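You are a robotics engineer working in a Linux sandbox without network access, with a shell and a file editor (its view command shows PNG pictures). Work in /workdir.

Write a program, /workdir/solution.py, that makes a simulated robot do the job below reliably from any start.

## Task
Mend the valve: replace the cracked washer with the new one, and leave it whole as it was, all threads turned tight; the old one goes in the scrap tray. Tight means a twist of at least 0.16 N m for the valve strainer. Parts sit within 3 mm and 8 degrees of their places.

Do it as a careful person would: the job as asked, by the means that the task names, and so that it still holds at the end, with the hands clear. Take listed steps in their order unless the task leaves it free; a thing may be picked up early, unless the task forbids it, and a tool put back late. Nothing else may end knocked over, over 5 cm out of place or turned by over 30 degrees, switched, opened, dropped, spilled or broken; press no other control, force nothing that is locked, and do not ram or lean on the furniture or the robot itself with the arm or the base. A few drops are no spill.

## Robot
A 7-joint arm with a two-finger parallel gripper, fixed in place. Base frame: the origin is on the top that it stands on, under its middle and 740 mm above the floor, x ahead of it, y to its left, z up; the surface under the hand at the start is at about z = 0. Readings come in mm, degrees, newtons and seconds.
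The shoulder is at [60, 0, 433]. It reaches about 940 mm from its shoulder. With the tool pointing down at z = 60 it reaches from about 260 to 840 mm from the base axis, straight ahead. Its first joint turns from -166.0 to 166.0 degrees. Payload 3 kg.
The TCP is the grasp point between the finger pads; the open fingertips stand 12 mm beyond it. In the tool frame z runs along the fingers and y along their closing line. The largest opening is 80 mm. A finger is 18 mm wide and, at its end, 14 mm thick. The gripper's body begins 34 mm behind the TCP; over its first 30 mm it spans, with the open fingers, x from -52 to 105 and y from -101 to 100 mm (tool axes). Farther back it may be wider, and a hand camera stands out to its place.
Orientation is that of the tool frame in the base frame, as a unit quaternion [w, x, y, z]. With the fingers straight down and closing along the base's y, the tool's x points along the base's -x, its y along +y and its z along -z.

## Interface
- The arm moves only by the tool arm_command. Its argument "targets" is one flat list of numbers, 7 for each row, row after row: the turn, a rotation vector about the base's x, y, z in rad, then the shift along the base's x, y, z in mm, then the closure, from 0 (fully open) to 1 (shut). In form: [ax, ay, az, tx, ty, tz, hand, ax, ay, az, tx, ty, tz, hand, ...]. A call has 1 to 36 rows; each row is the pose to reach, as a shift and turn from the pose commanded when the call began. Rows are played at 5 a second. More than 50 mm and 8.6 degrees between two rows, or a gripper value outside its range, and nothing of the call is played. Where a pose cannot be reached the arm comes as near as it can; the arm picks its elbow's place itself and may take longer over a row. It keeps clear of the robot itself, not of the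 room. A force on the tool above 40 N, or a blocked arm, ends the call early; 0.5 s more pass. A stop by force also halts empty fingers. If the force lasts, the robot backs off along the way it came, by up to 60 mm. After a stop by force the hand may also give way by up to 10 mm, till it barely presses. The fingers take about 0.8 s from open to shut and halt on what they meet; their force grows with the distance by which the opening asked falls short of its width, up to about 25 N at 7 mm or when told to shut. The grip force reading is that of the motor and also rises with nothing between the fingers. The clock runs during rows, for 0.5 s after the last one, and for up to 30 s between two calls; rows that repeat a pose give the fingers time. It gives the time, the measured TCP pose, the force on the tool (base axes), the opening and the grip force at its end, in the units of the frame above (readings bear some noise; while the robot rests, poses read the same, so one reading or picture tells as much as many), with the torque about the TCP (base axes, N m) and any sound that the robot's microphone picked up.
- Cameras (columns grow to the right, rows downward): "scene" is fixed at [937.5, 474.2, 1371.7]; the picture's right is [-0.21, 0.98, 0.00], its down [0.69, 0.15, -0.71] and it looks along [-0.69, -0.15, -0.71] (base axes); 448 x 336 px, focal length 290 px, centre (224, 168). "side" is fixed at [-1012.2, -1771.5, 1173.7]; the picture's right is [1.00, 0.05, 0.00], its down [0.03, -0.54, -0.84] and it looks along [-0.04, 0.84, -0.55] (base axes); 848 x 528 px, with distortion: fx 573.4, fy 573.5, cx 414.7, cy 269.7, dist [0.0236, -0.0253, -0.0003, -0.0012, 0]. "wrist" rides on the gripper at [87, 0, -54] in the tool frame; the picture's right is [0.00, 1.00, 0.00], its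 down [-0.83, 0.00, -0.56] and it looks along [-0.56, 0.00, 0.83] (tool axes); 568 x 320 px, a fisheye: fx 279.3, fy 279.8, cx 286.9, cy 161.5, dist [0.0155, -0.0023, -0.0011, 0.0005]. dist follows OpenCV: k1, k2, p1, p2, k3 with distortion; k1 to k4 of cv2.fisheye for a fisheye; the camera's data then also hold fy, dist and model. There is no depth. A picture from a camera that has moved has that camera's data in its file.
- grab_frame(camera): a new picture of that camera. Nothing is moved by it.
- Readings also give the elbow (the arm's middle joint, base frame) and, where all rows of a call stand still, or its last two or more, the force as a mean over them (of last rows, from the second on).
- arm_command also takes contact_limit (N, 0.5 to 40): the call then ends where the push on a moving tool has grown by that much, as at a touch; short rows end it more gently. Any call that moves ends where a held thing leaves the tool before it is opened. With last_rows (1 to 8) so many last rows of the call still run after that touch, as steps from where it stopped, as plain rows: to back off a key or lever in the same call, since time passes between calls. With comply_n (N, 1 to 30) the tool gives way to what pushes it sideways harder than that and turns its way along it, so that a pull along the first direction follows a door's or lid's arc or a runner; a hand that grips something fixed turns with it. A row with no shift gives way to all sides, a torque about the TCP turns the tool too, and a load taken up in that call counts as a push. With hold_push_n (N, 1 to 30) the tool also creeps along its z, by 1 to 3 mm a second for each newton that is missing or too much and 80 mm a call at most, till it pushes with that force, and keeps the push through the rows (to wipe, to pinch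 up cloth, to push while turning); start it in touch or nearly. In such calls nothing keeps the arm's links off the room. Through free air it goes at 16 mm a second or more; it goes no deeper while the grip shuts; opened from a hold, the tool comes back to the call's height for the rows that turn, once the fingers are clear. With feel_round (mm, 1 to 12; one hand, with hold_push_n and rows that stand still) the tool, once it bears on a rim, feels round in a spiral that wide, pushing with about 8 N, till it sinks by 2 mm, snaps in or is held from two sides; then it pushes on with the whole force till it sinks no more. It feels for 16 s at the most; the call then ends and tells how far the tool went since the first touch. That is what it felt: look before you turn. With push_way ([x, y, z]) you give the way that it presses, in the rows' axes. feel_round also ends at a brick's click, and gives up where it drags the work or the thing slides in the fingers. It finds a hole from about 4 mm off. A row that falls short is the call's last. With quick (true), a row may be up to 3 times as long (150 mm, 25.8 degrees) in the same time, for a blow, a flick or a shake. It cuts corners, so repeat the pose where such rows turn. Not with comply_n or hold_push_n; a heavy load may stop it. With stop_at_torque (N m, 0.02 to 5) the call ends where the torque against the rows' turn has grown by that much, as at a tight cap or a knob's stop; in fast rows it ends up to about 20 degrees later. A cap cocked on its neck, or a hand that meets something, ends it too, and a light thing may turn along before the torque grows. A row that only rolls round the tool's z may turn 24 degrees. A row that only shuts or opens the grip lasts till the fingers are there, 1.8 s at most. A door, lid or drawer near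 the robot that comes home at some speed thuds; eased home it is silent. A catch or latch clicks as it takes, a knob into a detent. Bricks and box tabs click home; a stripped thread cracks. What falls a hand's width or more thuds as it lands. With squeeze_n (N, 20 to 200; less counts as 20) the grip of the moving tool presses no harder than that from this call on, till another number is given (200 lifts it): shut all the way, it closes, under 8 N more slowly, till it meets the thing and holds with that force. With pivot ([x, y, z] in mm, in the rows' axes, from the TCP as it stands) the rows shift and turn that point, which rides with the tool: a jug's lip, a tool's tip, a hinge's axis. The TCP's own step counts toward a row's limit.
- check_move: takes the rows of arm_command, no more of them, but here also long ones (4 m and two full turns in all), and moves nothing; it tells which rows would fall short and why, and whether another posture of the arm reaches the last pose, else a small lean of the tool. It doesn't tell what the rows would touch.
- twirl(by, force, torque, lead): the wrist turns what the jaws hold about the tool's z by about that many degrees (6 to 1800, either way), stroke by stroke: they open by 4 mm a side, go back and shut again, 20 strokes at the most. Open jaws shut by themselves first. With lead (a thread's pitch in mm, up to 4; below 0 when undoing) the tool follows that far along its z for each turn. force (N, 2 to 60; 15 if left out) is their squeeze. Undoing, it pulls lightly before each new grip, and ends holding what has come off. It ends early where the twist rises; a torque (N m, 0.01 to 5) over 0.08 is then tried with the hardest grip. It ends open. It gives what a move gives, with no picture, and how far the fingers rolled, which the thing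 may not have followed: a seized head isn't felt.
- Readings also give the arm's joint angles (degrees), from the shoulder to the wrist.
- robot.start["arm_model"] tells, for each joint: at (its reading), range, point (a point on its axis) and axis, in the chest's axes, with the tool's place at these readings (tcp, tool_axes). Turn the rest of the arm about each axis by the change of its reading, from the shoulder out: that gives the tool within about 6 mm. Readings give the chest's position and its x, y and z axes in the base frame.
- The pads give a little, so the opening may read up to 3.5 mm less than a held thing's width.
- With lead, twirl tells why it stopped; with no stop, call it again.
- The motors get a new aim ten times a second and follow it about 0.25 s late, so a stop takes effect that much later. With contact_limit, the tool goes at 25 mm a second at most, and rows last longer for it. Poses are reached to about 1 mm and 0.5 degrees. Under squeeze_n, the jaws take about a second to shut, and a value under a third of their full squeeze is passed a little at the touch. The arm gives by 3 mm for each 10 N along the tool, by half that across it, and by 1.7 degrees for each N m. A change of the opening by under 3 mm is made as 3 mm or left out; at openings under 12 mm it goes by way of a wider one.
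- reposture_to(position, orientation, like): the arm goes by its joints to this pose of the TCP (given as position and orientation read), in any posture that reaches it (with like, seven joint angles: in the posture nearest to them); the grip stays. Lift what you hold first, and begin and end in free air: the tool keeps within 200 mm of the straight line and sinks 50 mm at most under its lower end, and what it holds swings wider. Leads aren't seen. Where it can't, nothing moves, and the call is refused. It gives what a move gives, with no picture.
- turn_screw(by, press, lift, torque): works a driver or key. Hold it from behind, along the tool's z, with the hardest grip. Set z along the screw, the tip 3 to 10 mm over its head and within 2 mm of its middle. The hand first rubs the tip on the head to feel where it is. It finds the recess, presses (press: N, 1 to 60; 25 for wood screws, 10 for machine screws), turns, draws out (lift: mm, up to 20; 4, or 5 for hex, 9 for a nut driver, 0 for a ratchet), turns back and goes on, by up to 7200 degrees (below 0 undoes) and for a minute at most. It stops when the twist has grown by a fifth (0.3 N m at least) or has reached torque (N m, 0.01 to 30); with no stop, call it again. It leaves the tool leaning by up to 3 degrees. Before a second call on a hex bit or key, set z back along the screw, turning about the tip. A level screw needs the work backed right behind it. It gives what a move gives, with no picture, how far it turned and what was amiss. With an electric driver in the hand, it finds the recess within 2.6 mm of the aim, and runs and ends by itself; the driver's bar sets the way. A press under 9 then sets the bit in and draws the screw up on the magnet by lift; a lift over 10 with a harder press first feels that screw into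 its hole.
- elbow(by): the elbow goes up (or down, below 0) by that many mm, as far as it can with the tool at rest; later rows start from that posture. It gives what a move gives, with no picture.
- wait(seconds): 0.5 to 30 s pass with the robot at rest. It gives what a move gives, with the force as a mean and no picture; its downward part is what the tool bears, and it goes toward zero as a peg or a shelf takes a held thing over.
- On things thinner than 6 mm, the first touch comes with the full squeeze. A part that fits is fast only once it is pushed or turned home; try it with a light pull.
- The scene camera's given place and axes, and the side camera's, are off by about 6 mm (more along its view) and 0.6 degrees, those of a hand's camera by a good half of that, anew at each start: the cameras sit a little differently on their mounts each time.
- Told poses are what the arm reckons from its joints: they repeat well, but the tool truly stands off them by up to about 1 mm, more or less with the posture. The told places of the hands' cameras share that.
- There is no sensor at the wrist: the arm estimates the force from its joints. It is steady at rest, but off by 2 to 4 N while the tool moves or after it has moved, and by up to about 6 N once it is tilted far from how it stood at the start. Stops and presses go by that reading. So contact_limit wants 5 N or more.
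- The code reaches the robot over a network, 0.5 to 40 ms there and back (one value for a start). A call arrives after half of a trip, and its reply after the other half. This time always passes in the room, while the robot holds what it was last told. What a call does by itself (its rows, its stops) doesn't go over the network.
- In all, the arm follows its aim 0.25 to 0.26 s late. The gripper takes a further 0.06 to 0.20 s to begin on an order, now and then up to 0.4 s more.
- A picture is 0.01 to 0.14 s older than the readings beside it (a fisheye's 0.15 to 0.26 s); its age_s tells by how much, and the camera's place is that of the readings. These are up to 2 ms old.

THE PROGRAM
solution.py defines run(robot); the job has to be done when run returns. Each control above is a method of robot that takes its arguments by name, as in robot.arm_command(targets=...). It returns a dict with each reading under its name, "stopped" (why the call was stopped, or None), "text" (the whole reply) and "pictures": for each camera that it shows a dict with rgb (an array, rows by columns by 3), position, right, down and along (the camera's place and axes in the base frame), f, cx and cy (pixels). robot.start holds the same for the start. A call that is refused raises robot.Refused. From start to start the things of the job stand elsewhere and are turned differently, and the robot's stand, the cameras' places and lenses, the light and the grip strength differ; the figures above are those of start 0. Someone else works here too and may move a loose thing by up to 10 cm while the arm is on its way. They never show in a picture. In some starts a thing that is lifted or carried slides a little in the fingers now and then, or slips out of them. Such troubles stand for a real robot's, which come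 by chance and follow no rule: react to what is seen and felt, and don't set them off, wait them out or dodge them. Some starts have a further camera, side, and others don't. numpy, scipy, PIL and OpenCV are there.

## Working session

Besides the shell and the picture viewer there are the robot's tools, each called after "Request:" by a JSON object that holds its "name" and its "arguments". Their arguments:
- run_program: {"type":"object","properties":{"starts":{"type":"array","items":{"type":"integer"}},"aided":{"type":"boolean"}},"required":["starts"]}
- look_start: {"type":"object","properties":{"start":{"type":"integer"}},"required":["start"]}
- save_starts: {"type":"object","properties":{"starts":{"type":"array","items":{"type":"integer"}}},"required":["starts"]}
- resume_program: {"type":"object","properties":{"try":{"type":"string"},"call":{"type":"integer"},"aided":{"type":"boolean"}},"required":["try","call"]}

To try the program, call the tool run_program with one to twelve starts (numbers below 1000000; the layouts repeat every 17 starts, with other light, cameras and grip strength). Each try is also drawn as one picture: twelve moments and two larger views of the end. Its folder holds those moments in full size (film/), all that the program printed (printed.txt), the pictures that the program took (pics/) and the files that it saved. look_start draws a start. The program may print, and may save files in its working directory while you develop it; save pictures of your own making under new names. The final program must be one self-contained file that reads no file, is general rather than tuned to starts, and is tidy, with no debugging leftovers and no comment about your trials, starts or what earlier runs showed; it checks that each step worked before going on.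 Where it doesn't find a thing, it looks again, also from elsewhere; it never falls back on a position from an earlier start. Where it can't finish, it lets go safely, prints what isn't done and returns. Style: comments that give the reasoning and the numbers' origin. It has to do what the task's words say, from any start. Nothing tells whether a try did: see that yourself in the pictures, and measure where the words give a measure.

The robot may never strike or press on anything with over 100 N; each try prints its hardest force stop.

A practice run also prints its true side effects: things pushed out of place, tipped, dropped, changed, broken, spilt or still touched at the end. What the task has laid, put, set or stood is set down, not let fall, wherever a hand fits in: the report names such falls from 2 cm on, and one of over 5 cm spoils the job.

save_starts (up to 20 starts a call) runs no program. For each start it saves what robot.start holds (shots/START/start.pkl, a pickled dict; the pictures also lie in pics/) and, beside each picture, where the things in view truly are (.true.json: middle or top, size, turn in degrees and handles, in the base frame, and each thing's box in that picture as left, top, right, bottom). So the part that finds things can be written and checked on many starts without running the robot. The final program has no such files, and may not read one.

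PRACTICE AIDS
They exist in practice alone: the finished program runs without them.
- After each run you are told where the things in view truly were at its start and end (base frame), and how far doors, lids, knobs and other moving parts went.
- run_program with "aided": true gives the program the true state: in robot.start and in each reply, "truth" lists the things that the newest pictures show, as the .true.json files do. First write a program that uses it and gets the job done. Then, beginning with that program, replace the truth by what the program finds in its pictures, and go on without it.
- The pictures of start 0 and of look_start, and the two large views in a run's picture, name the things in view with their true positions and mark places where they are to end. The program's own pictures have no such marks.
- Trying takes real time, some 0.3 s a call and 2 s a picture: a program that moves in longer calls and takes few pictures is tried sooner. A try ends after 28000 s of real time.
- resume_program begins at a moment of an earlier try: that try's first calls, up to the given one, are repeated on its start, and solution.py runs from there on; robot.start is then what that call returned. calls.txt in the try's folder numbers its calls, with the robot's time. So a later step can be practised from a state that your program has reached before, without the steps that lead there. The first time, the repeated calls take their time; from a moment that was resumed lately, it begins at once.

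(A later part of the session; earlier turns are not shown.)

```bash
cd /workdir && cat src/a_vision.py
```

```text
from dataclasses import dataclass
from heapq import heapify, heappop, heappush
from itertools import product

import cv2
import numpy as np
from scipy.spatial.distance import cdist
from scipy.spatial.transform import Rotation

UP = np.array([0.0, 0.0, 1.0])


def heading(degrees):
    return np.array([np.cos(np.radians(degrees)), np.sin(np.radians(degrees)), 0.0])


def at(point, z):
    return np.array([point[0], point[1], z], float)


def unit(vectors):
    return vectors / (np.linalg.norm(vectors, axis=-1, keepdims=True) + 1e-12)


def frames(poses):
    """Rotation matrices of poses. A pose is [x, y, z, rotation vector]."""
    return Rotation.from_rotvec(np.array(poses)[..., 3:]).as_matrix()


def tilt_of(pose):
    """The angle between a pose's z axis and the vertical."""
    return np.degrees(np.arccos(np.clip(frames(pose)[2, 2], -1, 1)))


def pose_at(point, yaw=0.0):
    return np.r_[point, np.radians(yaw) * UP]


def nudged(pose, change):
    """The pose shifted and turned (about its own origin) in the outer axes."""
    turn = Rotation.from_rotvec(change[3:]) * Rotation.from_rotvec(pose[3:])
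    return np.r_[pose[:3] + change[:3], turn.as_rotvec()]


class Shape:
    """Cylinders (radius, bottom, top) round the z axis, on an optional box (x, y, height)."""

    def __init__(self, cylinders=(), box=None, squash=1.0):
        self.cylinders, self.box = list(cylinders), box
        self.squash = squash  # how much of its width along y is left in a grip
        self.height = max([top for _, _, top in cylinders] + ([box[2]] if box else []))
        self.size = box[0] if box else max(self.height, 2 * max(cylinders)[0])

    def middle(self, poses):
        return poses[..., :3] + self.height / 2 * frames(poses)[..., 2]

    def depth(self, tilt):
        """How far the lowest point lies under the origin when the axis leans by tilt degrees."""
        sine, cosine = abs(np.sin(np.radians(tilt))), np.cos(np.radians(tilt))
        if self.box:
            return 0.0
        return max(radius * sine - z * cosine for radius, *ends in self.cylinders for z in ends)

    def edges(self, eyes, spacing):
        """Points on the edges, their tangents and which of them each eye (n x 3) sees."""
        points, tangents = [], []

        def add(point, tangent):
            parts = np.broadcast_arrays(eyes[:, :1], *point, *tangent)
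            points.append(np.stack(parts[1:4], -1))
            tangents.append(np.stack(parts[4:], -1))

        def spread(length):
            count = max(1, round(length / spacing))
            return (np.arange(count) + 0.5) / count

        bearing = np.arctan2(eyes[:, 1:2], eyes[:, :1])
        distance = np.hypot(eyes[:, 1:2], eyes[:, :1])
        for radius, bottom, top in self.cylinders:
            angle = bearing + 2 * np.pi * spread(max(2 * np.pi * radius, 8 * spacing))
            for z in {bottom, top}:
                add((radius * np.cos(angle), radius * np.sin(angle), z), (-np.sin(angle), np.cos(angle), 0))
            for side in (-1, 1) if top > bottom else ():
                angle = bearing + side * np.arccos(radius / np.maximum(distance, radius))
                z = bottom + (top - bottom) * spread(top - bottom)
                add((radius * np.cos(angle), radius * np.sin(angle), z), (0, 0, 1))
        if self.box:
            # A box is dark all over, so only its outline shows: the foot of a side that
            # faces the eye, the top of one that doesn't. The rounded corners are left out.
            for x, y in ((1, 0), (-1, 0), (0, 1), (0, -1)):
                out, length = self.box[abs(y)] / 2, self.box[abs(x)] - 20
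                along = length * (spread(length) - 0.5)
                z = np.where(eyes[:, :1] * x + eyes[:, 1:2] * y > out, 0, self.box[2])
                add((x * out + y * along, y * out + x * along, z), (y, x, 0))
        points, tangents = np.concatenate(points, 1), np.concatenate(tangents, 1)
        scale = (1, self.squash, 1)
        return points * scale, tangents * scale, ~self.hides(points, eyes[:, None])

    def cloud(self, pose):
        """Points 4 mm apart on the edges, for keeping clear of them."""
        points = self.edges(1000 * UP[None], 4)[0][0]
        if not self.cylinders:
            points = np.r_[points, points * (0.92, 0.92, 1)]  # the inner edge of a 5 mm rim
        return pose[:3] + points @ frames(pose).T

    def hides(self, points, eyes, margin=-0.15):
        """Whether the cylinders, grown by the margin, lie between the points and the eyes."""
        ray = eyes - points
        rise = np.where(np.abs(ray[..., 2]) < 1e-6, 1e-6, ray[..., 2])
        nearest = -(points[..., :2] * ray[..., :2]).sum(-1) / ((ray[..., :2] ** 2).sum(-1) + 1e-9)
        hidden = np.zeros(nearest.shape, bool)
        for radius, bottom, top in self.cylinders:
            if top > bottom:
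                a, b = (bottom - margin - points[..., 2]) / rise, (top + margin - points[..., 2]) / rise
                enter, leave = np.maximum(np.minimum(a, b), 0), np.maximum(a, b)
                closest = points[..., :2] + np.clip(nearest, enter, leave)[..., None] * ray[..., :2]
                hidden |= (leave > enter) & ((closest ** 2).sum(-1) < (radius + margin) ** 2)
        return hidden


class View:
    """A picture of the wrist camera, with the hand's state when it was taken."""

    def __init__(self, picture, tcp, turn, gap, mount_error):
        self.picture, self.tcp, self.turn, self.gap = picture, tcp, turn, gap
        self.rgb = picture["rgb"].astype(np.float32)
        self.smooth = cv2.GaussianBlur(self.rgb, (0, 0), 0.8)
        gx, gy = (cv2.Sobel(self.smooth, cv2.CV_32F, *order, scale=1 / 8) for order in ((1, 0), (0, 1)))
        # Edge direction as a doubled angle, so that either contrast counts. Its length
        # nears 1 well above the grain, whatever the light.
        self.floor = 1.5 + 0.02 * self.smooth.mean(-1)
        energy = (gx * gx + gy * gy).sum(-1)
        self.strength = energy / (energy + 3 * self.floor ** 2)
        self.fine = np.dstack([(gx * gx - gy * gy).sum(-1), 2 * (gx * gy).sum(-1)])
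        self.fine /= (energy + 3 * self.floor ** 2)[..., None]
        self.coarse = cv2.GaussianBlur(self.fine, (0, 0), 1.2)
        self.screens = []  # shapes and poses of known things that hide what is behind them
        self.busy = np.zeros((0, 2))  # pixels that show other things
        self.mount(mount_error)

    def mount(self, error):
        """Corrects the told camera pose by a shift and a turn in the camera's own axes."""
        told = np.array([self.picture[key] for key in ("right", "down", "along")], float).T
        self.eye = self.picture["position"] + told @ error[:3]
        self.axes = told @ frames(error)

    def project(self, points):
        """Pixels of base-frame points, by OpenCV's fisheye model."""
        lens, local = self.picture, (points - self.eye) @ self.axes
        off_axis = np.hypot(local[..., 0], local[..., 1]) + 1e-9
        angle = np.arctan2(off_axis, local[..., 2])
        bent = angle * np.polyval([*lens["dist"][::-1], 1], angle * angle)
        return local[..., :2] * (bent / off_axis)[..., None] * (lens["f"], lens["fy"]) + (lens["cx"], lens["cy"])

    def rays(self, pixels):
        lens = self.picture
        matrix = np.array([[lens["f"], 0, lens["cx"]], [0, lens["fy"], lens["cy"]], [0, 0, 1]])
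        flat = cv2.fisheye.undistortPoints(np.array(pixels, float)[None], matrix, np.array(lens["dist"], float))[0]
        return unit(np.c_[flat, np.ones(len(flat))] @ self.axes.T)

    def shows(self, points, pixels):
        """Whether points are in the picture and behind neither a finger nor a known thing."""
        height, width = self.rgb.shape[:2]
        seen = (np.abs(pixels - (width / 2, height / 2)) < (width / 2 - 12, height / 2 - 3)).all(-1)
        local, eye = (points - self.tcp) @ self.turn, (self.eye - self.tcp) @ self.turn
        for face in (9, -9):
            share = (eye[0] - face) / np.maximum(eye[0] - local[..., 0], 1e-6)
            y = np.abs(eye[1] + share * (local[..., 1] - eye[1])) - self.gap / 2
            z = eye[2] + share * (local[..., 2] - eye[2])
            # A held part shows right up to the pads; farther things stay clear of their blurred edges.
            margin = 0.3 + 4 * (1 - share)
            seen &= ~((share < 1) & (z < 12.5 + margin) & (y > -margin) & (y < 15 + margin + np.maximum(-z - 4, 0)))
        for shape, pose in self.screens:
            seen &= ~shape.hides((points - pose[:3]) @ frames(pose), (self.eye - pose[:3]) @ frames(pose), 2)
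        return seen

    def outline(self, shape, poses, spacing):
        """For n poses: the shape's edge points, their pixels, normals there and visibility."""
        turns, origins = frames(poses), poses[:, None, :3]
        local, tangents, seen = shape.edges(((self.eye - origins) @ turns)[:, 0], spacing)
        points = origins + local @ turns.transpose(0, 2, 1)
        pixels = self.project(points)
        along = unit(self.project(points + 0.1 * tangents @ turns.transpose(0, 2, 1)) - pixels)
        return local, pixels, along[..., ::-1] * (1, -1), seen & self.shows(points, pixels)


def sample(image, pixels):
    """Bilinear values of an image at any array of pixels (remap wants them in short rows)."""
    count, channels = pixels.size // 2, image.shape[2:]
    rows = np.resize(pixels.astype(np.float32), (count // 1024 + 1, 1024, 2))
    values = cv2.remap(image, rows, None, cv2.INTER_LINEAR, borderMode=cv2.BORDER_REPLICATE)
    return values.reshape(-1, *channels)[:count].reshape(pixels.shape[:-1] + channels)


def match(view, shape, poses, shifts=np.zeros((1, 3)), coarse=False):
    """How well the picture's edges run along the shape's, from 0 (chance) to 1.

    Gives n x m scores for n poses, each moved by m shifts so small that the outline keeps its form.
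    """
    spacing = shape.size / 8 if coarse else shape.size / 24
    _, pixels, normals, seen = view.outline(shape, poses, spacing)
    middles = shape.middle(poses)[:, None]
    pixels = pixels[:, None] + (view.project(middles + shifts) - view.project(middles))[:, :, None]
    found = sample(view.coarse if coarse else view.fine, pixels)
    x, y = np.moveaxis(normals, -1, 0)
    doubled = np.stack([x * x - y * y, 2 * x * y], -1)
    # The worst of four edge directions counts, or any rim or shadow would pass for half a shape.
    weights = 1 + doubled @ [[1, 0, -1, 0], [0, 1, 0, -1]]
    # Nor must a shape that is mostly hidden win by the few points that are left.
    least = 0.3 * weights.sum(1, keepdims=True)
    weights *= seen[..., None]
    weights /= np.maximum(weights.sum(1, keepdims=True), least)
    return (np.einsum("nmki,nki->nmk", found, doubled) @ weights).min(-1)


def edge_pixels(view, pixels, normals, window):
    """The strongest near edge along each normal, to a fraction of a pixel, and its weight."""
    steps = np.arange(-window - 1, window + 1.01, 0.5)
    profile = sample(view.smooth, pixels[:, None] + steps[:, None] * normals[:, None])
    slope = np.linalg.norm(profile[:, 2:] - profile[:, :-2], axis=-1)
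    before, here, after, steps = slope[:, :-2], slope[:, 1:-1], slope[:, 2:], steps[2:-2]
    clear = here ** 2 / (here ** 2 + 12 * sample(view.floor, pixels[:, None]) ** 2)
    clear *= (here >= before) & (here > after)
    best = (np.arange(len(pixels)), np.argmax(clear * here ** 0.5 * np.exp(-(steps / window) ** 2), 1))
    bend = np.maximum(2 * here[best] - before[best] - after[best], 1e-6)
    offset = steps[best[1]] + np.clip(0.25 * (after[best] - before[best]) / bend, -0.25, 0.25)
    return pixels + offset[:, None] * normals, clear[best]


def edge_misses(view, shape, pose, window):
    """Pairs the shape's edges with the picture's; gives the weighted misses as a function of pose."""
    local, pixels, normals, seen = (part[0] for part in view.outline(shape, pose[None], min(shape.size / 24, 2.5)))
    if not seen.any():
        return lambda pose: np.zeros(0)
    local, pixels, normals = local[seen], pixels[seen], normals[seen]
    found, weight = edge_pixels(view, pixels, normals, window)
    weight = np.sqrt(weight) / (1 + ((found - pixels) ** 2).sum(1) / (0.5 * window) ** 2)
    return lambda pose: weight * ((view.project(pose[:3] + local @ frames(pose).T) - found) * normals).sum(1)


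def improve(misses, values, spreads):
    """One Gauss-Newton step on the misses, each value held to 0 by its spread (0: fixed)."""
    now, free = misses(values), np.flatnonzero(spreads)
    slopes = np.array([(misses(values + 1e-3 * np.diag(spreads)[i]) - now) / 1e-3 for i in free]).T
    step = np.linalg.solve(slopes.T @ slopes + np.eye(len(free)), slopes.T @ now + values[free] / spreads[free])
    values = values.copy()
    values[free] -= step * spreads[free]
    return values


def refine(views, shape, pose, spreads, windows):
    """Fits a pose to the pictures' edges, which are sought in ever narrower windows (px)."""
    change = np.zeros(6)
    for window in windows:
        parts = [edge_misses(view, shape, nudged(pose, change), window) for view in views]
        change = improve(lambda tried: np.concatenate([part(nudged(pose, tried)) for part in parts]),
                         change, np.array(spreads, float))
    return nudged(pose, change)
```

```bash
cd /workdir && cat src/b_things.py
```

```text
# ---------------------------------------------------------------------------------------------
# The things. Sizes in mm, measured by fitting these outlines to close-up pictures.

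PLATE = (119.4, 99.1, 18.7)
BODY = Shape([(30, 18.7, 46), (26, 46, 57.7), (22, 57.7, 70)])
STEM_TOP = 124.5
WASHER = Shape([(16.5, 0, 9), (4, 0, 0), (4, 9, 9)])
POPPET = Shape([(17.5, 0, 3.9), (8.5, 3.9, 15.9), (4, 0, 0), (4, 15.9, 15.9)])
SPRING = Shape([(6.5, 1, 24), (4.7, 1, 1), (4.7, 24, 24)])
STRAINER = Shape([(25.8, 0, 13.2), (25.2, 13.2, 70.2), (22, 73.2, 73.2), (23, 0, 0)])


@dataclass(eq=False)
class Thing:
    name: str
    shape: Shape
    tint: str
    least_match: float
    floor: float = 0.0  # height of the surface that it offers to a part
    tilts: tuple = (0,)  # angles of its axis to the vertical at which it can rest
    seat: float = 0.0  # height of its foot in the whole valve
    hold: float = 0.0  # height over its foot at which the pads press ...
    width: float = 0.0  # ... its width there ...
    ledge: float = 0.0  # ... and the height that the fingertips must stay above
    play: float = 0.9  # how far off the stem's axis it still goes on
    pose: np.ndarray = None  # where it was last seen or left
    placed: bool = True  # false from a grip until it has been set down

    @property
    def middle(self):
        return self.shape.middle(self.pose)

    def covers(self, points, margin=0):
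        """Which of the points lie over its box."""
        local = (points - self.pose[:3]) @ frames(self.pose)
        return (np.abs(local[:, :2]) < np.array(self.shape.box[:2]) / 2 + margin).all(1)


def valve_shape(stack):
    """What shows of the valve with these parts on it."""
    cylinders = []
    for part in stack:
        if part.shape is STRAINER:
            return Shape([(r, part.seat + low, part.seat + high) for r, low, high in STRAINER.cylinders], PLATE)
        cylinders += [(r, part.seat + low, part.seat + high) for r, low, high in part.shape.cylinders if high > low]
    cylinders = cylinders or [(16, 75.6, 75.6)]
    return Shape(cylinders + [(3.5, 75.6, STEM_TOP - 1), (2.6, STEM_TOP, STEM_TOP)], PLATE)


def square_grid(reach, step):
    steps = step * np.arange(-round(reach / step), round(reach / step) + 1)
    return np.array([(x, y, 0) for x in steps for y in steps])


def tint(view, shape, pose):
    """The colour just inside a shape's outline, by name."""
    _, pixels, _, seen = view.outline(shape, pose[None], shape.size / 24)
    if not seen.any():
        return "none"
    middle = view.project(shape.middle(pose))
    inside, outside = (np.median(sample(view.smooth, middle + share * (pixels[seen] - middle)), 0) + 3
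                       for share in (0.75, 1.25))
    red, green, blue = inside
    if red > 1.6 * green:
        return "red"
    if red > 1.7 * blue:
        return "brass"
    if blue > 1.6 * red:
        return "blue"
    if shape is SPRING:
        # Its outline is faint, but unlike a shadow it is full of edges.
        return "coiled" if sample(view.strength, (middle + pixels[seen]) / 2).mean() > 0.5 else "grey"
    return "dark" if not shape.cylinders and green < 0.7 * outside[1] else "grey"


def candidates(view, shape, tilt, places, cell, count):
    """The best distinct poses of a shape that rests at a tilt near one of the places, a cell apart."""
    places = places[view.shows(places, view.project(places))] + shape.depth(tilt) * UP
    shifts, scores, poses = square_grid(0.4 * cell, 0.2 * cell), [], []
    yaws = range(0, 180, 8) if shape.box else range(0, 360, 12 if tilt > 45 else 30) if tilt % 180 else (0,)
    for yaw in yaws if len(places) else ():
        turn = Rotation.from_euler("ZY", [yaw, tilt], degrees=True).as_rotvec()
        tried = np.c_[places, np.tile(turn, (len(places), 1))]
        score = match(view, shape, tried, shifts, coarse=True)
        tried[:, :3] += shifts[score.argmax(1)]
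        scores.extend(score.max(1))
        poses.extend(tried)
    return distinct(shape, [poses[index] for index in np.argsort(scores)[::-1][:400]], shape.size / 6, count)


def distinct(shape, poses, distance, count):
    """The first few of the poses whose middles lie that far apart."""
    kept = []
    for pose in poses:
        if len(kept) < count and all(np.linalg.norm(shape.middle(pose) - shape.middle(other)) > distance for other in kept):
            kept.append(pose)
    return kept


def settle(views, shape, pose, leaning=False):
    """The exact pose near a rough one, and its match in all the views."""
    pixel = np.linalg.norm(views[-1].eye - pose[:3]) / views[-1].picture["f"]
    shifts = square_grid(4 * pixel, pixel)
    best = sum(match(view, shape, pose[None], shifts) for view in views).argmax()
    pose = nudged(pose, pose_at(shifts[best]))
    if shape.box:
        pose = refine(views, shape, pose, [3, 3, 1, 0, 0, 0.1], (6, 5, 4, 3, 2, 1.5))
    elif leaning:
        pose = refine(views, shape, pose, [4, 4, 3, 0.2, 0.2, 0.2], (6, 5, 4, 3, 2, 1.5))
    else:
        pose = refine(views, shape, pose, [2, 2, 0.15, 0.01, 0.01, 0.1], (3, 2, 1.5, 1.5))
    scores = np.maximum([match(view, shape, pose[None]).item() for view in views], 0)
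    # The freer fit suits any picture a little better, which is taken off again.
    return scores.prod() ** (1 / len(views)) - 0.06 * leaning, pose


def calibrate(views, shape, poses):
    """The camera's mount error and the shape's one pose that suit all the views at once."""
    spreads = np.array([5, 5, 0, 0, 0, 0.1, 3, 3, 4, 0.006, 0.006, 0.006])
    values, first = np.zeros(12), poses[0] * [1, 1, 0, 0, 0, 1]

    def misses(values):
        for view in views:
            view.mount(values[6:])
        return 3 * np.concatenate([part(nudged(first, values[:6])) for part in parts])

    # The plate looks the same after half a turn; all views must count its sides alike.
    poses = [nudged(pose, pose_at(0 * UP, 180 * (frames(pose)[:, 0] @ frames(first)[:, 0] < 0))) for pose in poses]
    for window in (4, 4, 3, 2, 1.5, 1.5):
        parts = [edge_misses(view, shape, pose, window) for view, pose in zip(views, poses)]
        values = improve(misses, improve(misses, values, spreads), spreads)
        misses(values)
        poses = [nudged(first, values[:6])] * len(views)
    return values[6:], poses[0]


def standing_points(first, second):
    """Points above the table, from corners that are tracked between two neighbouring views."""
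    grey = [cv2.createCLAHE(2, (4, 4)).apply(view.smooth.mean(-1).astype(np.uint8)) for view in (first, second)]
    corners = cv2.goodFeaturesToTrack(grey[0], 2500, 0.001, 4)
    tracked = cv2.calcOpticalFlowPyrLK(grey[0], grey[1], corners, None, winSize=(15, 15), maxLevel=4)[0]
    back = cv2.calcOpticalFlowPyrLK(grey[1], grey[0], tracked, None, winSize=(15, 15), maxLevel=4)[0]
    a, b, base = first.rays(corners[:, 0]), second.rays(tracked[:, 0]), second.eye - first.eye
    across = np.cross(a, b)
    points = first.eye + a * ((np.cross(base, b) * across).sum(1) / ((across ** 2).sum(1) + 1e-12))[:, None]
    sound = (np.abs(back - corners).max((1, 2)) < 0.5) & (np.abs(unit(across) @ base) < 1)
    return points[sound & (points[:, 2] > 20) & (points[:, 2] < first.tcp[2] - 80)]
```

```bash
cd /workdir && cat src/c_hand.py src/z_dev.py
```

```text
# ---------------------------------------------------------------------------------------------
# The hand. Its attitude is (twist, pitch, roll) in degrees. The twist is the way that the camera
# looks, counted from straight away from the robot; a positive pitch raises the camera's side.

SHOULDER = np.array([60.0, 0.0, 433.0])
FINGERS_DOWN = np.diag([-1.0, 1.0, -1.0])
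TWISTS = range(-100, 191, 10)  # the last joint allows -119 to 209


class Mishap(Exception):
    """A step went wrong in a way that another look and another try may mend."""


def azimuth(point):
    return np.degrees(np.arctan2(point[1] - SHOULDER[1], point[0] - SHOULDER[0]))


def apart(a, b):
    """Level distance."""
    return np.linalg.norm(a[..., :2] - b[..., :2], axis=-1)


def wrist(tcp, turn):
    """The wrist joint: by the arm's model 207 mm behind the TCP and 88 mm toward the robot."""
    out, along = heading(azimuth(tcp)), turn[:, 2]
    return tcp - 207 * along - 88 * unit(out - along * (out @ along))


def orientation(tcp, attitude):
    """The tool's axes for an attitude, leaning as much as the arm needs close to its base."""
    twist, pitch, roll = attitude
    asked = Rotation.from_euler("ZYX", [azimuth(tcp) + twist, pitch, roll], degrees=True).as_matrix() @ FINGERS_DOWN
    out = heading(azimuth(tcp))
    for lean in np.radians(range(45)):
        turn = Rotation.from_rotvec(lean * np.cross(UP, out)).as_matrix() @ asked
        # The arm's links are 327 and 393 mm long. The elbow's limit keeps the wrist 222 mm from
        # the shoulder, and the wrist's lets the tool bend 20 degrees outward from the forearm.
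        line = wrist(tcp, turn) - SHOULDER
        span = np.linalg.norm(line)
        bend = np.arccos(min((393 ** 2 + span ** 2 - 327 ** 2) / (2 * 393 * span), 1))
        forearm = np.arctan2(line[2], line @ out) - bend
        if span > 222 and np.arctan2(turn[2, 2], turn[:, 2] @ out) - forearm < np.radians(20):
            break
    return turn


def polar(tcp, attitude):
    return np.r_[apart(tcp, SHOULDER), azimuth(tcp), tcp[2], attitude]


def arc(start, end, step, swing):
    """Poses between two polar ones, round the robot's base, at most step mm and swing degrees apart."""
    count = 1
    while True:
        between = np.linspace(start, end, count + 1)
        points = [at(SHOULDER + row[0] * heading(row[1]), row[2]) for row in between]
        turns = Rotation.from_matrix([orientation(point, row[3:]) for point, row in zip(points, between)])
        excess = max(np.linalg.norm(np.diff(points, axis=0), axis=1).max() / step,
                     np.degrees((turns[1:] * turns[:-1].inv()).magnitude().max()) / swing)
        if excess <= 1:
            return list(zip(points, turns.as_matrix()))[1:]
        count = int(count * excess) + 1


def crowding(points, tcp, turn, gap):
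    """How near the hand comes to the points and the table: 0 is well clear, 12 means a touch."""
    local = (points - tcp) @ turn
    local[:, 1] = np.abs(local[:, 1])
    boxes = (((-9, gap / 2, -34), (9, gap / 2 + 14, 12), 2),  # a finger
             ((-11, gap / 2, -34), (11, gap / 2 + 28, -8), 2),  # its wider root
             ((-52, 0, -130), (52, 101, -34), 12),  # the gripper's body
             ((0, 0, -130), (110, 55, -34), 12),  # the camera
             ((-55, 0, -260), (55, 55, -130), 20))  # the arm's last link
    total = max(0, 90 - np.linalg.norm(points - wrist(tcp, turn), axis=1).min(initial=90))
    for low, high, margin in boxes:
        total += (1 - np.maximum(low - local, local - high).max(1).min(initial=margin) / margin) * 12
        if margin > 2:
            lowest = tcp[2] + np.minimum(turn[2] * (low[0], -high[1], low[2]), turn[2] * high).sum()
            total += 6 * max(0, 5 - lowest)
    return total


class Hand:
    def __init__(self, robot):
        self.robot, self.mount_error, self.closure = robot, np.zeros(6), 0.0
        self.part = None  # what it holds ...
        self.width = self.grasp = None  # ... how wide that is, and its pose in the tool frame
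        self.read(robot.start)
        # Rows count from the commanded pose, which the readings miss by up to a millimetre.
        self.aim, self.aimed_turn = self.tcp, self.turn
        self.attitude = (self.coordinates()[3], 0, 0)

    def read(self, reply):
        self.tcp, self.gap = np.array(reply["position"], float), reply["finger_gap"]
        self.turn = Rotation.from_quat(np.roll(reply["orientation"], -1)).as_matrix()
        log_reply(reply)  #dev
        return reply

    def check_grip(self):
        if self.part:
            self.part.pose = self.held_pose()
            # The pads and the rubber washer give by up to a seventh of a part's width.
            if not 0.75 * self.width < self.gap < self.width + 3:
                name, self.part = self.part.name, None
                raise Mishap(f"the {name} isn't in the fingers")

    def coordinates(self):
        yaw, pitch, roll = Rotation.from_matrix(self.aimed_turn @ FINGERS_DOWN).as_euler("ZYX", degrees=True)
        twist = (yaw - azimuth(self.aim) + 135) % 360 - 135
        return polar(self.aim, (twist, pitch, roll))

    def rows(self, path):
        return [float(value) for point, turn in path for value in
                (*Rotation.from_matrix(turn @ self.aimed_turn.T).as_rotvec(), *(point - self.aim), self.closure)]

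    def reaches(self, legs):
        stops = [self.coordinates()] + [polar(*leg) for leg in legs]
        path = [pose for start, end in zip(stops, stops[1:]) for pose in arc(start, end, 120, 25)]
        return "would fall short" not in self.robot.check_move(targets=self.rows(path))["text"]

    def play(self, path, **limits):
        """One call along the poses; tells whether it ran to its end."""
        reply = self.read(self.robot.arm_command(targets=self.rows(path), **limits))
        arrived = not reply["stopped"] and "out of reach" not in reply["text"]
        if arrived:
            self.aim, self.aimed_turn = path[-1]
        elif "row's line" in reply["text"]:
            way = unit(path[-1][0] - self.aim)
            self.aim = self.aim + way * ((self.tcp - self.aim) @ way)
            self.aimed_turn = min(path, key=lambda pose: np.linalg.norm(pose[0] - self.tcp))[1]
        else:
            self.aim, self.aimed_turn = self.tcp, self.turn
        self.check_grip()
        return arrived

    def try_move(self, tcp, attitude=None, step=35, **limits):
        self.attitude = self.attitude if attitude is None else attitude
        log("move", tcp, np.array(self.attitude), limits or "")  #dev
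        path = arc(self.coordinates(), polar(tcp, self.attitude), step, 8)
        return all(self.play(path[first:first + 36], **limits) for first in range(0, len(path), 36))

    def move(self, tcp, attitude=None, **options):
        if not self.try_move(tcp, attitude, **options):
            raise Mishap("the arm was stopped on its way")

    def feel_to(self, z, step=3, force=6):
        """A gentle move straight up or down; tells whether the way was free.

        The force reading is off by up to 4 N, so a stop counts only if a second try gains nothing.
        """
        for _ in range(6):
            before = self.tcp
            if self.try_move(at(self.aim, z), step=step, contact_limit=force):
                return True
            if abs(self.tcp[2] - before[2]) < 1:
                break
        return False

    def open(self, gap):
        self.part, self.closure = None, 1 - gap / 80
        log("open", gap)  #dev
        self.play([(self.aim, self.aimed_turn)] * 2)

    def grip(self, part, width):
        self.open(0)
        self.part, self.width, part.placed = part, width, False
        middle, axis = (part.middle - self.tcp) @ self.turn, frames(part.pose)[:, 2] @ self.turn
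        # The pads centre the part and turn it square to themselves.
        middle[1] = 0
        axis = unit(axis * ((1, 0, 1) if abs(axis[1]) < 0.7 else (0, 1, 0.01)))
        # A washer or a spring is the same either way up: its top is the end nearer the camera.
        if 180 not in part.tilts and axis @ (0.26, 0, -0.97) < 0:
            axis = -axis
        across = unit(np.cross((0, 1, 0), axis))
        turn = Rotation.from_matrix(np.c_[across, np.cross(axis, across), axis])
        self.grasp = np.r_[middle - part.shape.height / 2 * axis, turn.as_rotvec()]
        self.check_grip()

    def twirl(self, **settings):
        reply = self.read(self.robot.twirl(**settings))
        self.aim, self.aimed_turn = self.tcp, self.turn
        return reply

    def held_pose(self):
        return np.r_[self.tcp + self.turn @ self.grasp[:3], Rotation.from_matrix(self.turn @ frames(self.grasp)).as_rotvec()]

    def look(self):
        """A picture at rest (it is up to 0.26 s old), in which a held part is measured anew."""
        self.read(self.robot.wait(seconds=0.5))
        self.check_grip()
        # After stops the commanded pose is only reckoned; readings in free air pull it right again.
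        drift = self.tcp - self.aim
        self.aim = self.aim + drift * (0.2 if np.linalg.norm(drift) < 1.3 else 1)
        picture = self.robot.grab_frame(camera="wrist")["pictures"]["wrist"]
        view = View(picture, self.tcp, self.turn, self.gap, self.mount_error)
        log_view(view, drift)  #dev
        if self.part:
            self.measure_grasp(view)
            self.part.pose = self.held_pose()
        return view

    def measure_grasp(self, view):
        """The part may have slid between the pads or swung about their closing line."""
        # The rubber washer is squashed to the opening plus the 1.1 mm that the pads give; taken
        # as round, it would seem up to 4 mm farther from the camera.
        shape, pose = self.part.shape, self.held_pose()
        if shape is WASHER:
            shape = Shape(shape.cylinders, squash=min((self.gap + 1.1) / self.width, 1))
        arm = pose[:3] - shape.middle(pose)
        changes = np.array(list(product(range(-24, 25, 3), (-3, -1.5, 0, 1.5, 3))))
        swings = np.radians(changes[:, :1]) * self.turn[:, 1]
        shifts = np.cross(swings, arm) + changes[:, 1:] * self.turn[:, 0]
        poses = np.array([nudged(pose, change) for change in np.c_[shifts, swings]])
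        slides = np.array(list(product([0], (-0.5, 0, 0.5), np.arange(-8, 12, 0.4))))
        # Of poses that look alike, the least change is the likeliest.
        scores = match(view, shape, poses, slides @ self.turn.T)
        scores -= (np.abs(changes) @ (0.012, 0.05))[:, None] + 0.008 * np.abs(slides[:, 2])
        change, slide = np.unravel_index(scores.argmax(), scores.shape)
        pose = nudged(poses[change], pose_at(self.turn @ slides[slide]))
        shift = 0.15 if shape is SPRING else 1  # its ragged outline tells little of its distance
        pose = refine([view], shape, pose, [shift, shift, 1, 0.02, 0.02, 0.02], (3, 2, 2, 1.5, 1.5))
        score = match(view, shape, pose[None]).item()
        log_fit(view, "held " + self.part.name, shape, pose, score, (pose - self.held_pose())[:3] @ self.turn, changes[change])  #dev
        if score > 0.3:
            turn = Rotation.from_matrix(self.turn.T @ frames(pose))
            self.grasp = np.r_[(pose[:3] - self.tcp) @ self.turn, turn.as_rotvec()]


import pickle, time, os
np.set_printoptions(precision=2, suppress=True, linewidth=200)
_log = open('log.txt', 'a'); _n = [0]; _t = [0]
def log(*a, loud=False):
    print(*[round(float(x), 2) if isinstance(x, float) else x for x in a], file=_log, flush=True)
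    if loud: print(_t[0], *a)
def log_reply(r):
    _t[0] = r['time']
    extra = [l[:170] for l in r['text'].split('\n') if l.split(':')[0] not in ('time','position','orientation','ft_force','torque','finger_gap','grip_force','joint angles','elbow','chest position','chest axes',"joints allow a turn about the tool's z of",'mean force','stops so far')]
    log('   t', r['time'], 'p', r['position'], 'F', r['ft_force'], 'Tz', r['torque'][2], 'gap', r['finger_gap'], 'j', np.round(r['joint angles']).astype(int), extra or '')
def log_view(v, drift):
    v.n = _n[0]; _n[0] += 1; log('LOOK', v.n, 'cpu', time.process_time(), 'drift', drift)
    pickle.dump((v.picture, v.tcp, v.turn, v.gap, v.eye, v.axes), open(f'view_{v.n:03d}.pkl', 'wb'))
def log_fit(v, name, shape, pose, score, *more):
    log('FIT', v.n, name, float(score), pose[:3], 'tilt', float(np.degrees(np.arccos(min(1, frames(pose)[2, 2])))), *more)
    with open('fits.pkl', 'ab') as f: pickle.dump((v.n, name, shape.cylinders, shape.box, pose, score), f)
def log_map(job):
    pickle.dump((job.clutter, [s.pose for s in job.stands], job.hand.mount_error), open('map.pkl', 'wb'))
_tries = []
def log_try(views, thing, pose, score, centre):
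    _tries.append((score, pose, views, thing, centre))
def log_tries(found):
    _tries.sort(key=lambda t: -t[0])
    best = max(found, key=lambda f: f[0])[1] if found else None
    for i, (score, pose, views, thing, centre) in enumerate(_tries):
        if i == 0 or pose is best:
            log_fit(views[-1], thing.name, thing.shape, pose, score, [tint(v, thing.shape, pose) for v in views], 'mid', thing.shape.middle(pose).round(1), 'OK' if pose is best else 'no')
    _tries.clear()
class _Spy:
    def __init__(s, r): s.r = r
    def __getattr__(s, k): return getattr(s.r, k)
    def grab_frame(s, **k):
        r = s.r.grab_frame(**k)
        if 'truth' in r:
            log('TRUTH', '; '.join(f"{t['name']} {t.get('centre')} {t.get('tilt')}" for t in r['truth'] if any(w in t['name'] for w in ('washer', 'spring', 'poppet', 'strainer'))))
        return r
_run = run
def run(robot): _run(_Spy(robot))
```

```bash
cd /workdir && sed -n 1,400p src/d_job.py
```

```text
# ---------------------------------------------------------------------------------------------
# The job.

CLEAR = 140  # what travels above this height passes over the valve, the tallest thing of the job
LEAD = 2  # the strainer's thread rises by this much a turn
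LEANING = 20  # a tilt to start from for a part that leans on something


class CannotFinish(Exception):
    pass


@dataclass
class Option:
    """A pose that the hand might take."""
    cost: float
    tcp: np.ndarray
    attitude: tuple
    gap: float
    width: float = 0.0  # of the part between the fingers


def upright_angles(axis):
    """The pitch and roll that stand an axis, given in the tool frame, upright."""
    return np.degrees(np.arctan2(axis[0], -axis[2])), np.degrees(np.arcsin(np.clip(axis[1], -1, 1)))


def sight_blocked(points, target, tcp, turn):
    """Whether some of the points stand above the camera's line of sight to a target."""
    line = tcp + turn @ (87, 0, -54) - target
    share = (points - target)[:, :2] @ line[:2] / (line[:2] @ line[:2])
    off = points - target - share[:, None] * line
    return ((share > 0) & (share < 1) & (np.hypot(off[:, 0], off[:, 1]) < 15) & (off[:, 2] > 0)).any()


class Job:
    def __init__(self, robot):
        self.hand = Hand(robot)
        self.old_washer = Thing("cracked washer", WASHER, "grey", 0.45, tilts=(0, 90), seat=75.6, hold=6.5, width=33, ledge=1.5)
        self.new_washer = Thing("new washer", WASHER, "red", 0.45, tilts=(0, 90), seat=75.6, hold=6.5, width=33, ledge=1.5)
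        self.poppet = Thing("poppet", POPPET, "brass", 0.45, tilts=(0, 127, 180), seat=84.7, hold=12.5, width=17, ledge=5.6)
        self.spring = Thing("spring", SPRING, "coiled", 0.3, tilts=(0, 90), seat=100.6, hold=18, width=13.5, ledge=6, play=2.2)
        self.strainer = Thing("strainer", STRAINER, "grey", 0.4, tilts=(0, 90, 180), seat=57.7, hold=55, width=52)
        self.stack = [self.old_washer, self.poppet, self.spring, self.strainer]
        self.parts = [*self.stack, self.new_washer]
        self.valve = Thing("valve", valve_shape(self.stack), "any", 0.48, floor=PLATE[2])
        self.dish = Thing("dish", Shape(box=(140, 130, 10)), "blue", 0.55, floor=4)
        self.tray = Thing("scrap tray", Shape(box=(110, 110, 25)), "dark", 0.45, floor=4)
        self.stands = [self.valve, self.dish, self.tray]
        self.clutter = np.zeros((0, 3))  # points on other things, and where the table isn't bare
        self.table = np.zeros((0, 3))  # points where it is bare or bears the things of the job
        self.failed_grasps = []
        self.tight = False

    # What is where.

    def floor(self, points):
        """The height at which a part would rest at each of the points."""
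        heights = np.zeros(len(points))
        for stand in self.stands:
            heights[stand.covers(points)] = stand.floor
        return heights

    def obstacles(self, *left_out):
        """Points on everything that the hand must not touch."""
        left_out = (*left_out, *self.stack, self.hand.part)
        clouds = [thing.shape.cloud(thing.pose) for thing in self.stands + self.parts if thing not in left_out]
        if self.valve not in left_out:
            clouds.append(BODY.cloud(self.valve.pose))
        return np.concatenate([self.clutter, *clouds])

    def obstacles_over(self, point, *left_out):
        """Those that matter to a hand at a point. On its axis, the valve is what it works on."""
        points = self.obstacles(*left_out, apart(point, self.valve.pose) < 8 and self.valve)
        return points[points[:, 2] > max(point[2] - 1, 1)]

    def on_valve(self, part):
        return bool(apart(part.pose, self.valve.pose) < 8 and part.pose[2] > part.seat - 3)

    def restack(self, part, on_valve):
        self.stack = [other for other in self.stack if other is not part] + [part] * on_valve
        self.valve.shape = valve_shape(self.stack)

    def look_for(self, thing):
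        view = self.hand.look()
        view.screens = [(part.shape, part.pose) for part in self.parts if part not in (thing, *self.stack)]
        return view

    def rough_poses(self, thing, view, tilt, centre, reach):
        cell = 12 * np.linalg.norm(view.eye - centre) / view.picture["f"]
        places, poses = at(centre, 0) + square_grid(reach, cell), []
        if thing in self.parts:
            places = places[(cdist(places, self.table).min(1) < 40) & (np.abs(apart(places, SHOULDER) - 480) < 300)]
            places = places[(cdist(view.project(places), view.busy) > 10).all(1)]
            places[:, 2] = self.floor(places)
            if apart(self.valve.pose, centre) < reach and tilt <= LEANING:
                # It may be on its seat, or have stuck anywhere up the stem.
                column = self.valve.pose[:3] + np.arange(thing.seat, STEM_TOP)[:, None] * UP
                poses = [pose_at(column[0]), *candidates(view, thing.shape, tilt, column[3:], 2 + tilt, 1)]
        return poses + candidates(view, thing.shape, tilt, places, cell, 2 + int(reach / 25))

    def sightings(self, thing, views, centre, reach):
        """The poses within reach of a point at which the views show a thing, the best first."""
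        found = []
        for tilt in thing.tilts + (LEANING,) * (thing in self.parts):
            if tilt == LEANING and any(score > thing.least_match + 0.12 for score, _ in found):
                break
            for pose in [pose for view in views for pose in self.rough_poses(thing, view, tilt, centre, reach)]:
                score, pose = settle(views, thing.shape, pose, tilt == LEANING)
                log_try(views, thing, pose, score, centre)  #dev
                if score > thing.least_match and thing.tint in ("any", *(tint(view, thing.shape, pose) for view in views)):
                    found.append((score, pose))
        if thing is self.tray:  # the valve's plate is as dark and nearly as large
            found = [fit for fit in found if apart(fit[1], self.valve.pose) > 60]
        log_tries(found)  #dev
        return distinct(thing.shape, [pose for _, pose in sorted(found, key=lambda fit: -fit[0])], thing.shape.size, 3)

    def find(self, thing, views, centre, reach):
        """Notes the best such pose, and tells whether there is one."""
        poses = self.sightings(thing, views, centre, reach)
        if poses:
            thing.pose = poses[0]
        return bool(poses)

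    def survey(self):
        """Finds the valve, calibrates the camera on it and maps what stands around it."""
        hand = self.hand
        hand.open(80)
        first = np.clip(azimuth(hand.aim), -75, 75)
        for turned in (0, -40, 40, -80, 80, -120, 120, -160, 160, -20, 20, -60, 60, 0):
            if abs(first + turned) > 115:
                continue
            try:
                # The hand may be beside the leaflet, which is 265 mm high.
                hand.move(at(hand.aim, 430))
                hand.move(at(SHOULDER + 370 * heading(first + turned), 450), (0, 12, 0))
                if self.find(self.valve, [hand.look()], at(SHOULDER + 480 * heading(first + turned), 0), 350):
                    pairs = self.look_around()
                    self.calibrate_camera()
                    self.map_table(pairs)
                    return
            except Mishap as mishap:
                print(f"Looking again: {mishap}.")
        raise CannotFinish("the valve, its dish and the scrap tray weren't all found")

    def look_around(self):
        """Three pairs of views from high above the valve; the two of a pair are 44 mm apart."""
        hand, centre = self.hand, self.valve.pose[:3]
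        views = []
        for twist, side in product((-70, 50, 170), (-90, 90)):
            hand.move(at(centre + 22 * heading(azimuth(centre) + twist + side), 420), (twist, 8, 0))
            views.append(hand.look())
        return list(zip(views[::2], views[1::2]))

    def calibrate_camera(self):
        """The camera is some 3 mm off its told place, far more than the parts' play on the stem."""
        hand, valve = self.hand, self.valve
        views, poses = [], []
        for twist, height in ((170, 320), (170, 200), (50, 200), (-70, 200), (30, 160)):
            hand.move(at(valve.pose, height), (twist, 0, 0))
            views.append(hand.look())
            if not self.find(valve, views[-1:], valve.pose[:3], 30):
                raise Mishap("the valve isn't where it seemed to be")
            poses.append(valve.pose)
        error, valve.pose = calibrate(views, valve.shape, poses)
        scores = [match(view, valve.shape, valve.pose[None]).item() for view in views]
        log("calibrated", error[:3], np.degrees(error[3:]), valve.pose, np.array(scores))  #dev
        if min(scores) < valve.least_match:
            raise Mishap("the views of the valve don't agree")
        hand.mount_error = error

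    def map_table(self, pairs):
        views, centre = sum(pairs, ()), self.valve.pose[:3]
        for view in views:
            view.mount(self.hand.mount_error)
        for stand in (self.dish, self.tray):
            # Pictures on the leaflet look alike, but don't keep their place from view to view.
            poses = np.array([pose for view in views[::2] for pose in self.sightings(stand, [view], centre, 330)])
            if not len(poses):
                raise Mishap(f"the {stand.name} doesn't show")
            stand.pose = poses[np.argmax(sum(match(view, stand.shape, poses, coarse=True) for view in views))]
        self.new_washer.pose = pose_at(at(self.dish.pose, self.dish.floor))
        # The table is bare where it has the hue that is commonest round the valve. Shadows change
        # the hue little and take up to two thirds of the light.
        cells = centre + square_grid(420, 15)
        seen = np.array([view.shows(cells, view.project(cells)) for view in views])
        colours = np.log([sample(view.smooth, view.project(cells)) + 3 for view in views])
        colours -= np.median(colours[seen & (apart(cells, centre) < 250)], 0)
        bare = (seen & (np.ptp(colours, axis=-1) < 0.5) & (colours.mean(-1) > -1.1)).sum(0) > 0.5 * seen.sum(0)
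        standing = np.concatenate([standing_points(*pair) for pair in pairs])
        for stand in self.stands:
            bare |= stand.covers(cells, 25)
            standing = standing[~stand.covers(standing, 25) | (standing[:, 2] > stand.shape.height + 20)]
        standing = standing[(cdist(standing, standing) < 20).sum(1) > 3]  # lone points are mistracked
        tops = standing[standing[:, 2] > 150] + 50 * UP  # the leaflet's blank margin gives no points
        self.table, self.clutter = cells[bare], np.r_[standing, tops, cells[~bare]]
        log_map(self)  #dev

    def locate(self, thing):
        """Ends with the hand over the thing and its pose fresh from a close picture."""
        last = thing.pose
        if self.inspect(thing):
            return
        # What is dropped or moved mostly stays within 200 mm; after that comes the next ring.
        ring = [last[:3] + 200 * heading(angle) for angle in range(0, 360, 60)]
        tall = self.clutter[self.clutter[:, 2] > 100]
        ring = [centre for centre in ring if apart(self.table, centre).min() < 60 and (apart(tall, centre) > 90).all()]
        for centres, twists in (([last[:3]], (30, 170, -70)), (ring, (30,)), ([last[:3]], (110, -20)), (ring, (170,))):
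            checked = []
            for centre, twist in product(centres, twists):
                for pose in self.scan(thing, centre, twist):
                    if all(apart(pose, other) > thing.shape.size for other in checked):
                        thing.pose = pose
                        checked.append(pose)
                        if self.inspect(thing):
                            return
        thing.pose = last
        raise CannotFinish(f"the {thing.name} wasn't found")

    def scan(self, thing, centre, twist):
        """Where a thing seems to be, seen from well above a point."""
        stop = SHOULDER + np.clip(apart(centre, SHOULDER), 300, 680) * heading(azimuth(centre))
        view = self.look_from([Option(0.02 * z, at(stop, z), (twist, 10, 0), 80) for z in (200, 260, 320, 400)], thing)
        # A stand that was moved has taken its parts along.
        for stand in [self.valve] * (thing in self.parts) + [self.dish] * (thing is self.new_washer):
            self.find(stand, [view], stand.pose[:3], 110)
        view.busy = view.project(self.clutter[self.clutter[:, 2] > 0])  # the leaflet has pictures of the parts
        return self.sightings(thing, [view], at(centre, 0), 200)

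    def look_from(self, options, thing):
        best = self.choose(options, self.obstacles())
        self.travel(best.tcp, best.attitude)
        return self.look_for(thing)

    def viewpoints(self, thing, anew):
        """Places for a close look, 45 mm or more above a thing; anew: from another side."""
        hand, middle = self.hand, thing.middle
        points = self.obstacles_over(middle, thing)
        lowest = middle[2] + thing.shape.size / 2 + 45
        if thing in self.stands or apart(middle, self.valve.pose) < 8:
            lowest = self.travel_height()
        for twist, back, rise in product(TWISTS, (0, 40), (0, 45, 95, 160, 240)):
            if not anew or abs((twist - hand.attitude[0]) % 180 - 90) <= 40:
                tcp = at(middle - back * heading(azimuth(middle) + twist), lowest + rise)
                blocked = sight_blocked(points, middle, tcp, orientation(tcp, (twist, 0, 0)))
                yield Option(0.02 * abs(twist - 30) + 0.05 * (back + rise) + 8 * blocked, tcp, (twist, 0, 0), hand.gap)

    def inspect(self, thing):
        """Looks closely at where a thing is thought to be; tells whether it is there.

        One picture does for a thing that stands where it was put. Any other pose may be a shadow,
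        a mirror image or still rolling, so two pictures from different sides have to agree on it.
        """
        valve, views = self.valve, []
        if thing in self.stands:
            return self.find(thing, [self.look_from(self.viewpoints(thing, False), thing)], thing.pose[:3], 25)
        if thing in self.stack:
            thing.pose = pose_at(valve.pose[:3] + thing.seat * UP)
        for _ in range(4):
            expected = thing.middle
            views.append(self.look_from(self.viewpoints(thing, bool(views)), thing))
            for stand in self.stands:
                if stand.covers(expected[None])[0]:
                    self.find(stand, views[-1:], stand.pose[:3], 12)
            if not self.find(thing, views[-2:], expected, 20 + thing.shape.size / 2):
                return False
            as_put = thing.placed and tilt_of(thing.pose) < 5 and np.linalg.norm(thing.middle - expected) < 4
            if as_put or len(views) > 1 and np.linalg.norm(thing.middle - expected) < 20:
                self.restack(thing, self.on_valve(thing))
                return True
        return False

    # Moving the hand.

    def travel_height(self):
        hand = self.hand
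        return CLEAR + max(20, np.linalg.norm(hand.part.shape.cloud(hand.grasp), axis=1).max() if hand.part else 0)

    def headroom(self, path, points):
        """By how much the poses have to be raised for the hand to clear the points."""
        for rise in range(0, 300, 20):
            if all(crowding(points, tcp + rise * UP, turn, self.hand.gap) < 6 for tcp, turn in path):
                break
        return rise

    def route(self, tcp, attitude):
        """The legs to a pose: directly if it is close by, else over all that is on the way."""
        hand = self.hand
        if apart(tcp, hand.aim) < 10 and np.abs(np.subtract(attitude, hand.attitude)).max() < 12:
            return [(tcp, attitude)]
        z = max(self.travel_height(), hand.aim[2], tcp[2])
        level = arc(polar(at(hand.aim, z), hand.attitude), polar(at(tcp, z), attitude), 40, 15)
        z += self.headroom(level, self.obstacles())
        up, across = (at(hand.aim, z), hand.attitude), (at(tcp, z), attitude)
        return [up] * bool(z > hand.aim[2] + 5) + [across] * bool(z > tcp[2] + 5) + [(tcp, attitude)]

    def travel(self, tcp, attitude):
        for leg in self.route(tcp, attitude):
            self.hand.move(*leg)

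    def choose(self, options, points):
        """The cheapest option that the arm reaches, with its crowding by the points counted in."""
        queue = [(option.cost, index, False, option) for index, option in enumerate(options)]
        heapify(queue)
        out_of_reach = set()
        while queue:
            cost, index, complete, option = heappop(queue)
            if option.attitude in out_of_reach:
                continue
            if not complete:
                cost += crowding(points, option.tcp, orientation(option.tcp, option.attitude), option.gap)
                heappush(queue, (cost, index, True, option))
            elif self.hand.reaches(self.route(option.tcp, option.attitude)):
                log("plan", float(cost), float(option.cost), option.tcp, np.array(option.attitude), float(option.gap), len(out_of_reach))  #dev
                return option
            else:
                out_of_reach.add(option.attitude)
        raise Mishap("the arm doesn't reach there")

    # Moving things.

    def grasps(self, part):
        """The ways to take a part from where it is.

        A lying part is best taken with the hand leaning, so that leaning the other way stands it
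        up. Where there is no room for that, it can be taken by its ends and brought into the open.
        """
        foot, axis, height, tilt = part.pose[:3], frames(part.pose)[:, 2], part.shape.height, tilt_of(part.pose)
        cloud = part.shape.cloud(part.pose)
        ledge = max(cloud[:, 2].min() + 1.5, foot[2] + part.ledge if tilt < 45 else 0)
        if part in self.stack:
            cloud = np.r_[cloud, [self.valve.pose[:3] + STEM_TOP * UP]]
        hold, width = (height - part.hold, 2 * part.shape.cylinders[0][0]) if tilt > 110 else (part.hold, part.width)
        ways = [(foot + hold * axis, axis, width)]
        if 45 < tilt < 110:
            ways.append((part.middle, None, height + 1))
            if 180 not in part.tilts:
                ways.append((foot + (height - hold) * axis, -axis, width))
        failed = [attitude for middle, attitude in self.failed_grasps if np.linalg.norm(middle - part.middle) < 6]
        for twist, pitch in product(TWISTS, (0, -10, -20, -27, 10, 20, 30, 40, 50)):
            turn = orientation(part.middle, (twist, pitch, 0))
            sag = 9 * abs(turn[2, 0]) + (width / 2 + 19) * abs(turn[2, 1])  # of a fingertip's lowest corner
            repeats = sum(abs(twist - before[0]) < 25 and abs(pitch - before[1]) < 15 for before in failed)
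            for contact, up, across in ways:
                standing, skew = upright_angles((axis if up is None else up) @ turn)
                skew = 90 - abs(skew) if up is None else abs(skew)
                if skew > 25:
                    continue
                # Near the table the hand can lean from -20 to 45 degrees.
                cost = 50 if up is None else 0.6 * abs(standing - np.clip(standing, -20, 45))
                cost += 0.7 * skew + 0.3 * abs(pitch) + 0.02 * abs(twist - 30) + 10 * repeats
                for aside, shallow, room in product((0, -5, 5), (0, 3, 5.5), (10, 5)):
                    # The fingertips go as deep as the ledge and the palm, 34 mm back, let them.
                    tcp = contact - aside * turn[:, 0]
                    short = max(0, 12 + (tcp[2] - ledge - sag) / turn[2, 2], ((tcp - cloud) @ turn[:, 2]).max() - 32)
                    short += shallow
                    if short < 13.6:
                        extra = 0.6 * abs(aside) + shallow + 2.5 * max(0, short - 9) + 0.6 * (10 - room)
                        yield Option(cost + extra, tcp - short * turn[:, 2], (twist, pitch, 0), min(across + room, 80), across)

    def pick(self, part):
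        """Takes up a part that has just been located."""
        hand = self.hand
        points = self.obstacles_over(at(part.middle, part.shape.cloud(part.pose)[:, 2].min() + 2), part)
        grasp = self.choose(self.grasps(part), points)
        above = grasp.tcp + 30 * UP
        above += self.headroom([(above, orientation(above, grasp.attitude))], points) * UP
        hand.open(grasp.gap)
        self.travel(at(above, max(above[2], part.shape.cloud(part.pose)[:, 2].max() + 22)), grasp.attitude)
        self.failed_grasps.append((part.middle, grasp.attitude))
        if not hand.feel_to(grasp.tcp[2], step=4, force=8) and hand.aim[2] > grasp.tcp[2] + 2:
            raise Mishap(f"the way down to the {part.name} is blocked")
        if part is self.strainer and part in self.stack:
            self.unscrew()
        else:
            hand.grip(part, grasp.width)
        self.failed_grasps.pop()
        self.restack(part, False)
        # The valve weighs 22 N: a part that jams on the stem must not lift it.
        lift = max(CLEAR - part.pose[2], 20) if apart(part.middle, self.valve.pose) < 30 else 20
        if not hand.feel_to(hand.aim[2] + lift, step=5, force=10):
            hand.open(grasp.gap)
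            raise Mishap(f"the {part.name} is stuck")

    def carrying(self, point, attitude):
        """The TCP that rests the held part on a point."""
        hand = self.hand
        turn = orientation(point, attitude)
        tilt = np.degrees(np.arccos(np.clip((turn @ frames(hand.grasp))[2, 2], -1, 1)))
        return point + (hand.part.shape.depth(tilt) if tilt > 3 else 0) * UP - turn @ hand.grasp[:3]

    def standing_attitude(self, point):
        """The attitude that stands the held part on a point, as upright as there is room for."""
        hand = self.hand
        axis = frames(hand.grasp)[:, 2]
        pitch, roll = upright_angles(axis) if abs(axis[1]) < 0.5 else (0, 0)
        pitch, roll = np.clip(pitch, -45, 75), np.clip(roll, -8, 8) if abs(pitch) < 20 else 0
        liked = hand.attitude[0] if apart(point, hand.aim) < 60 else 30
```

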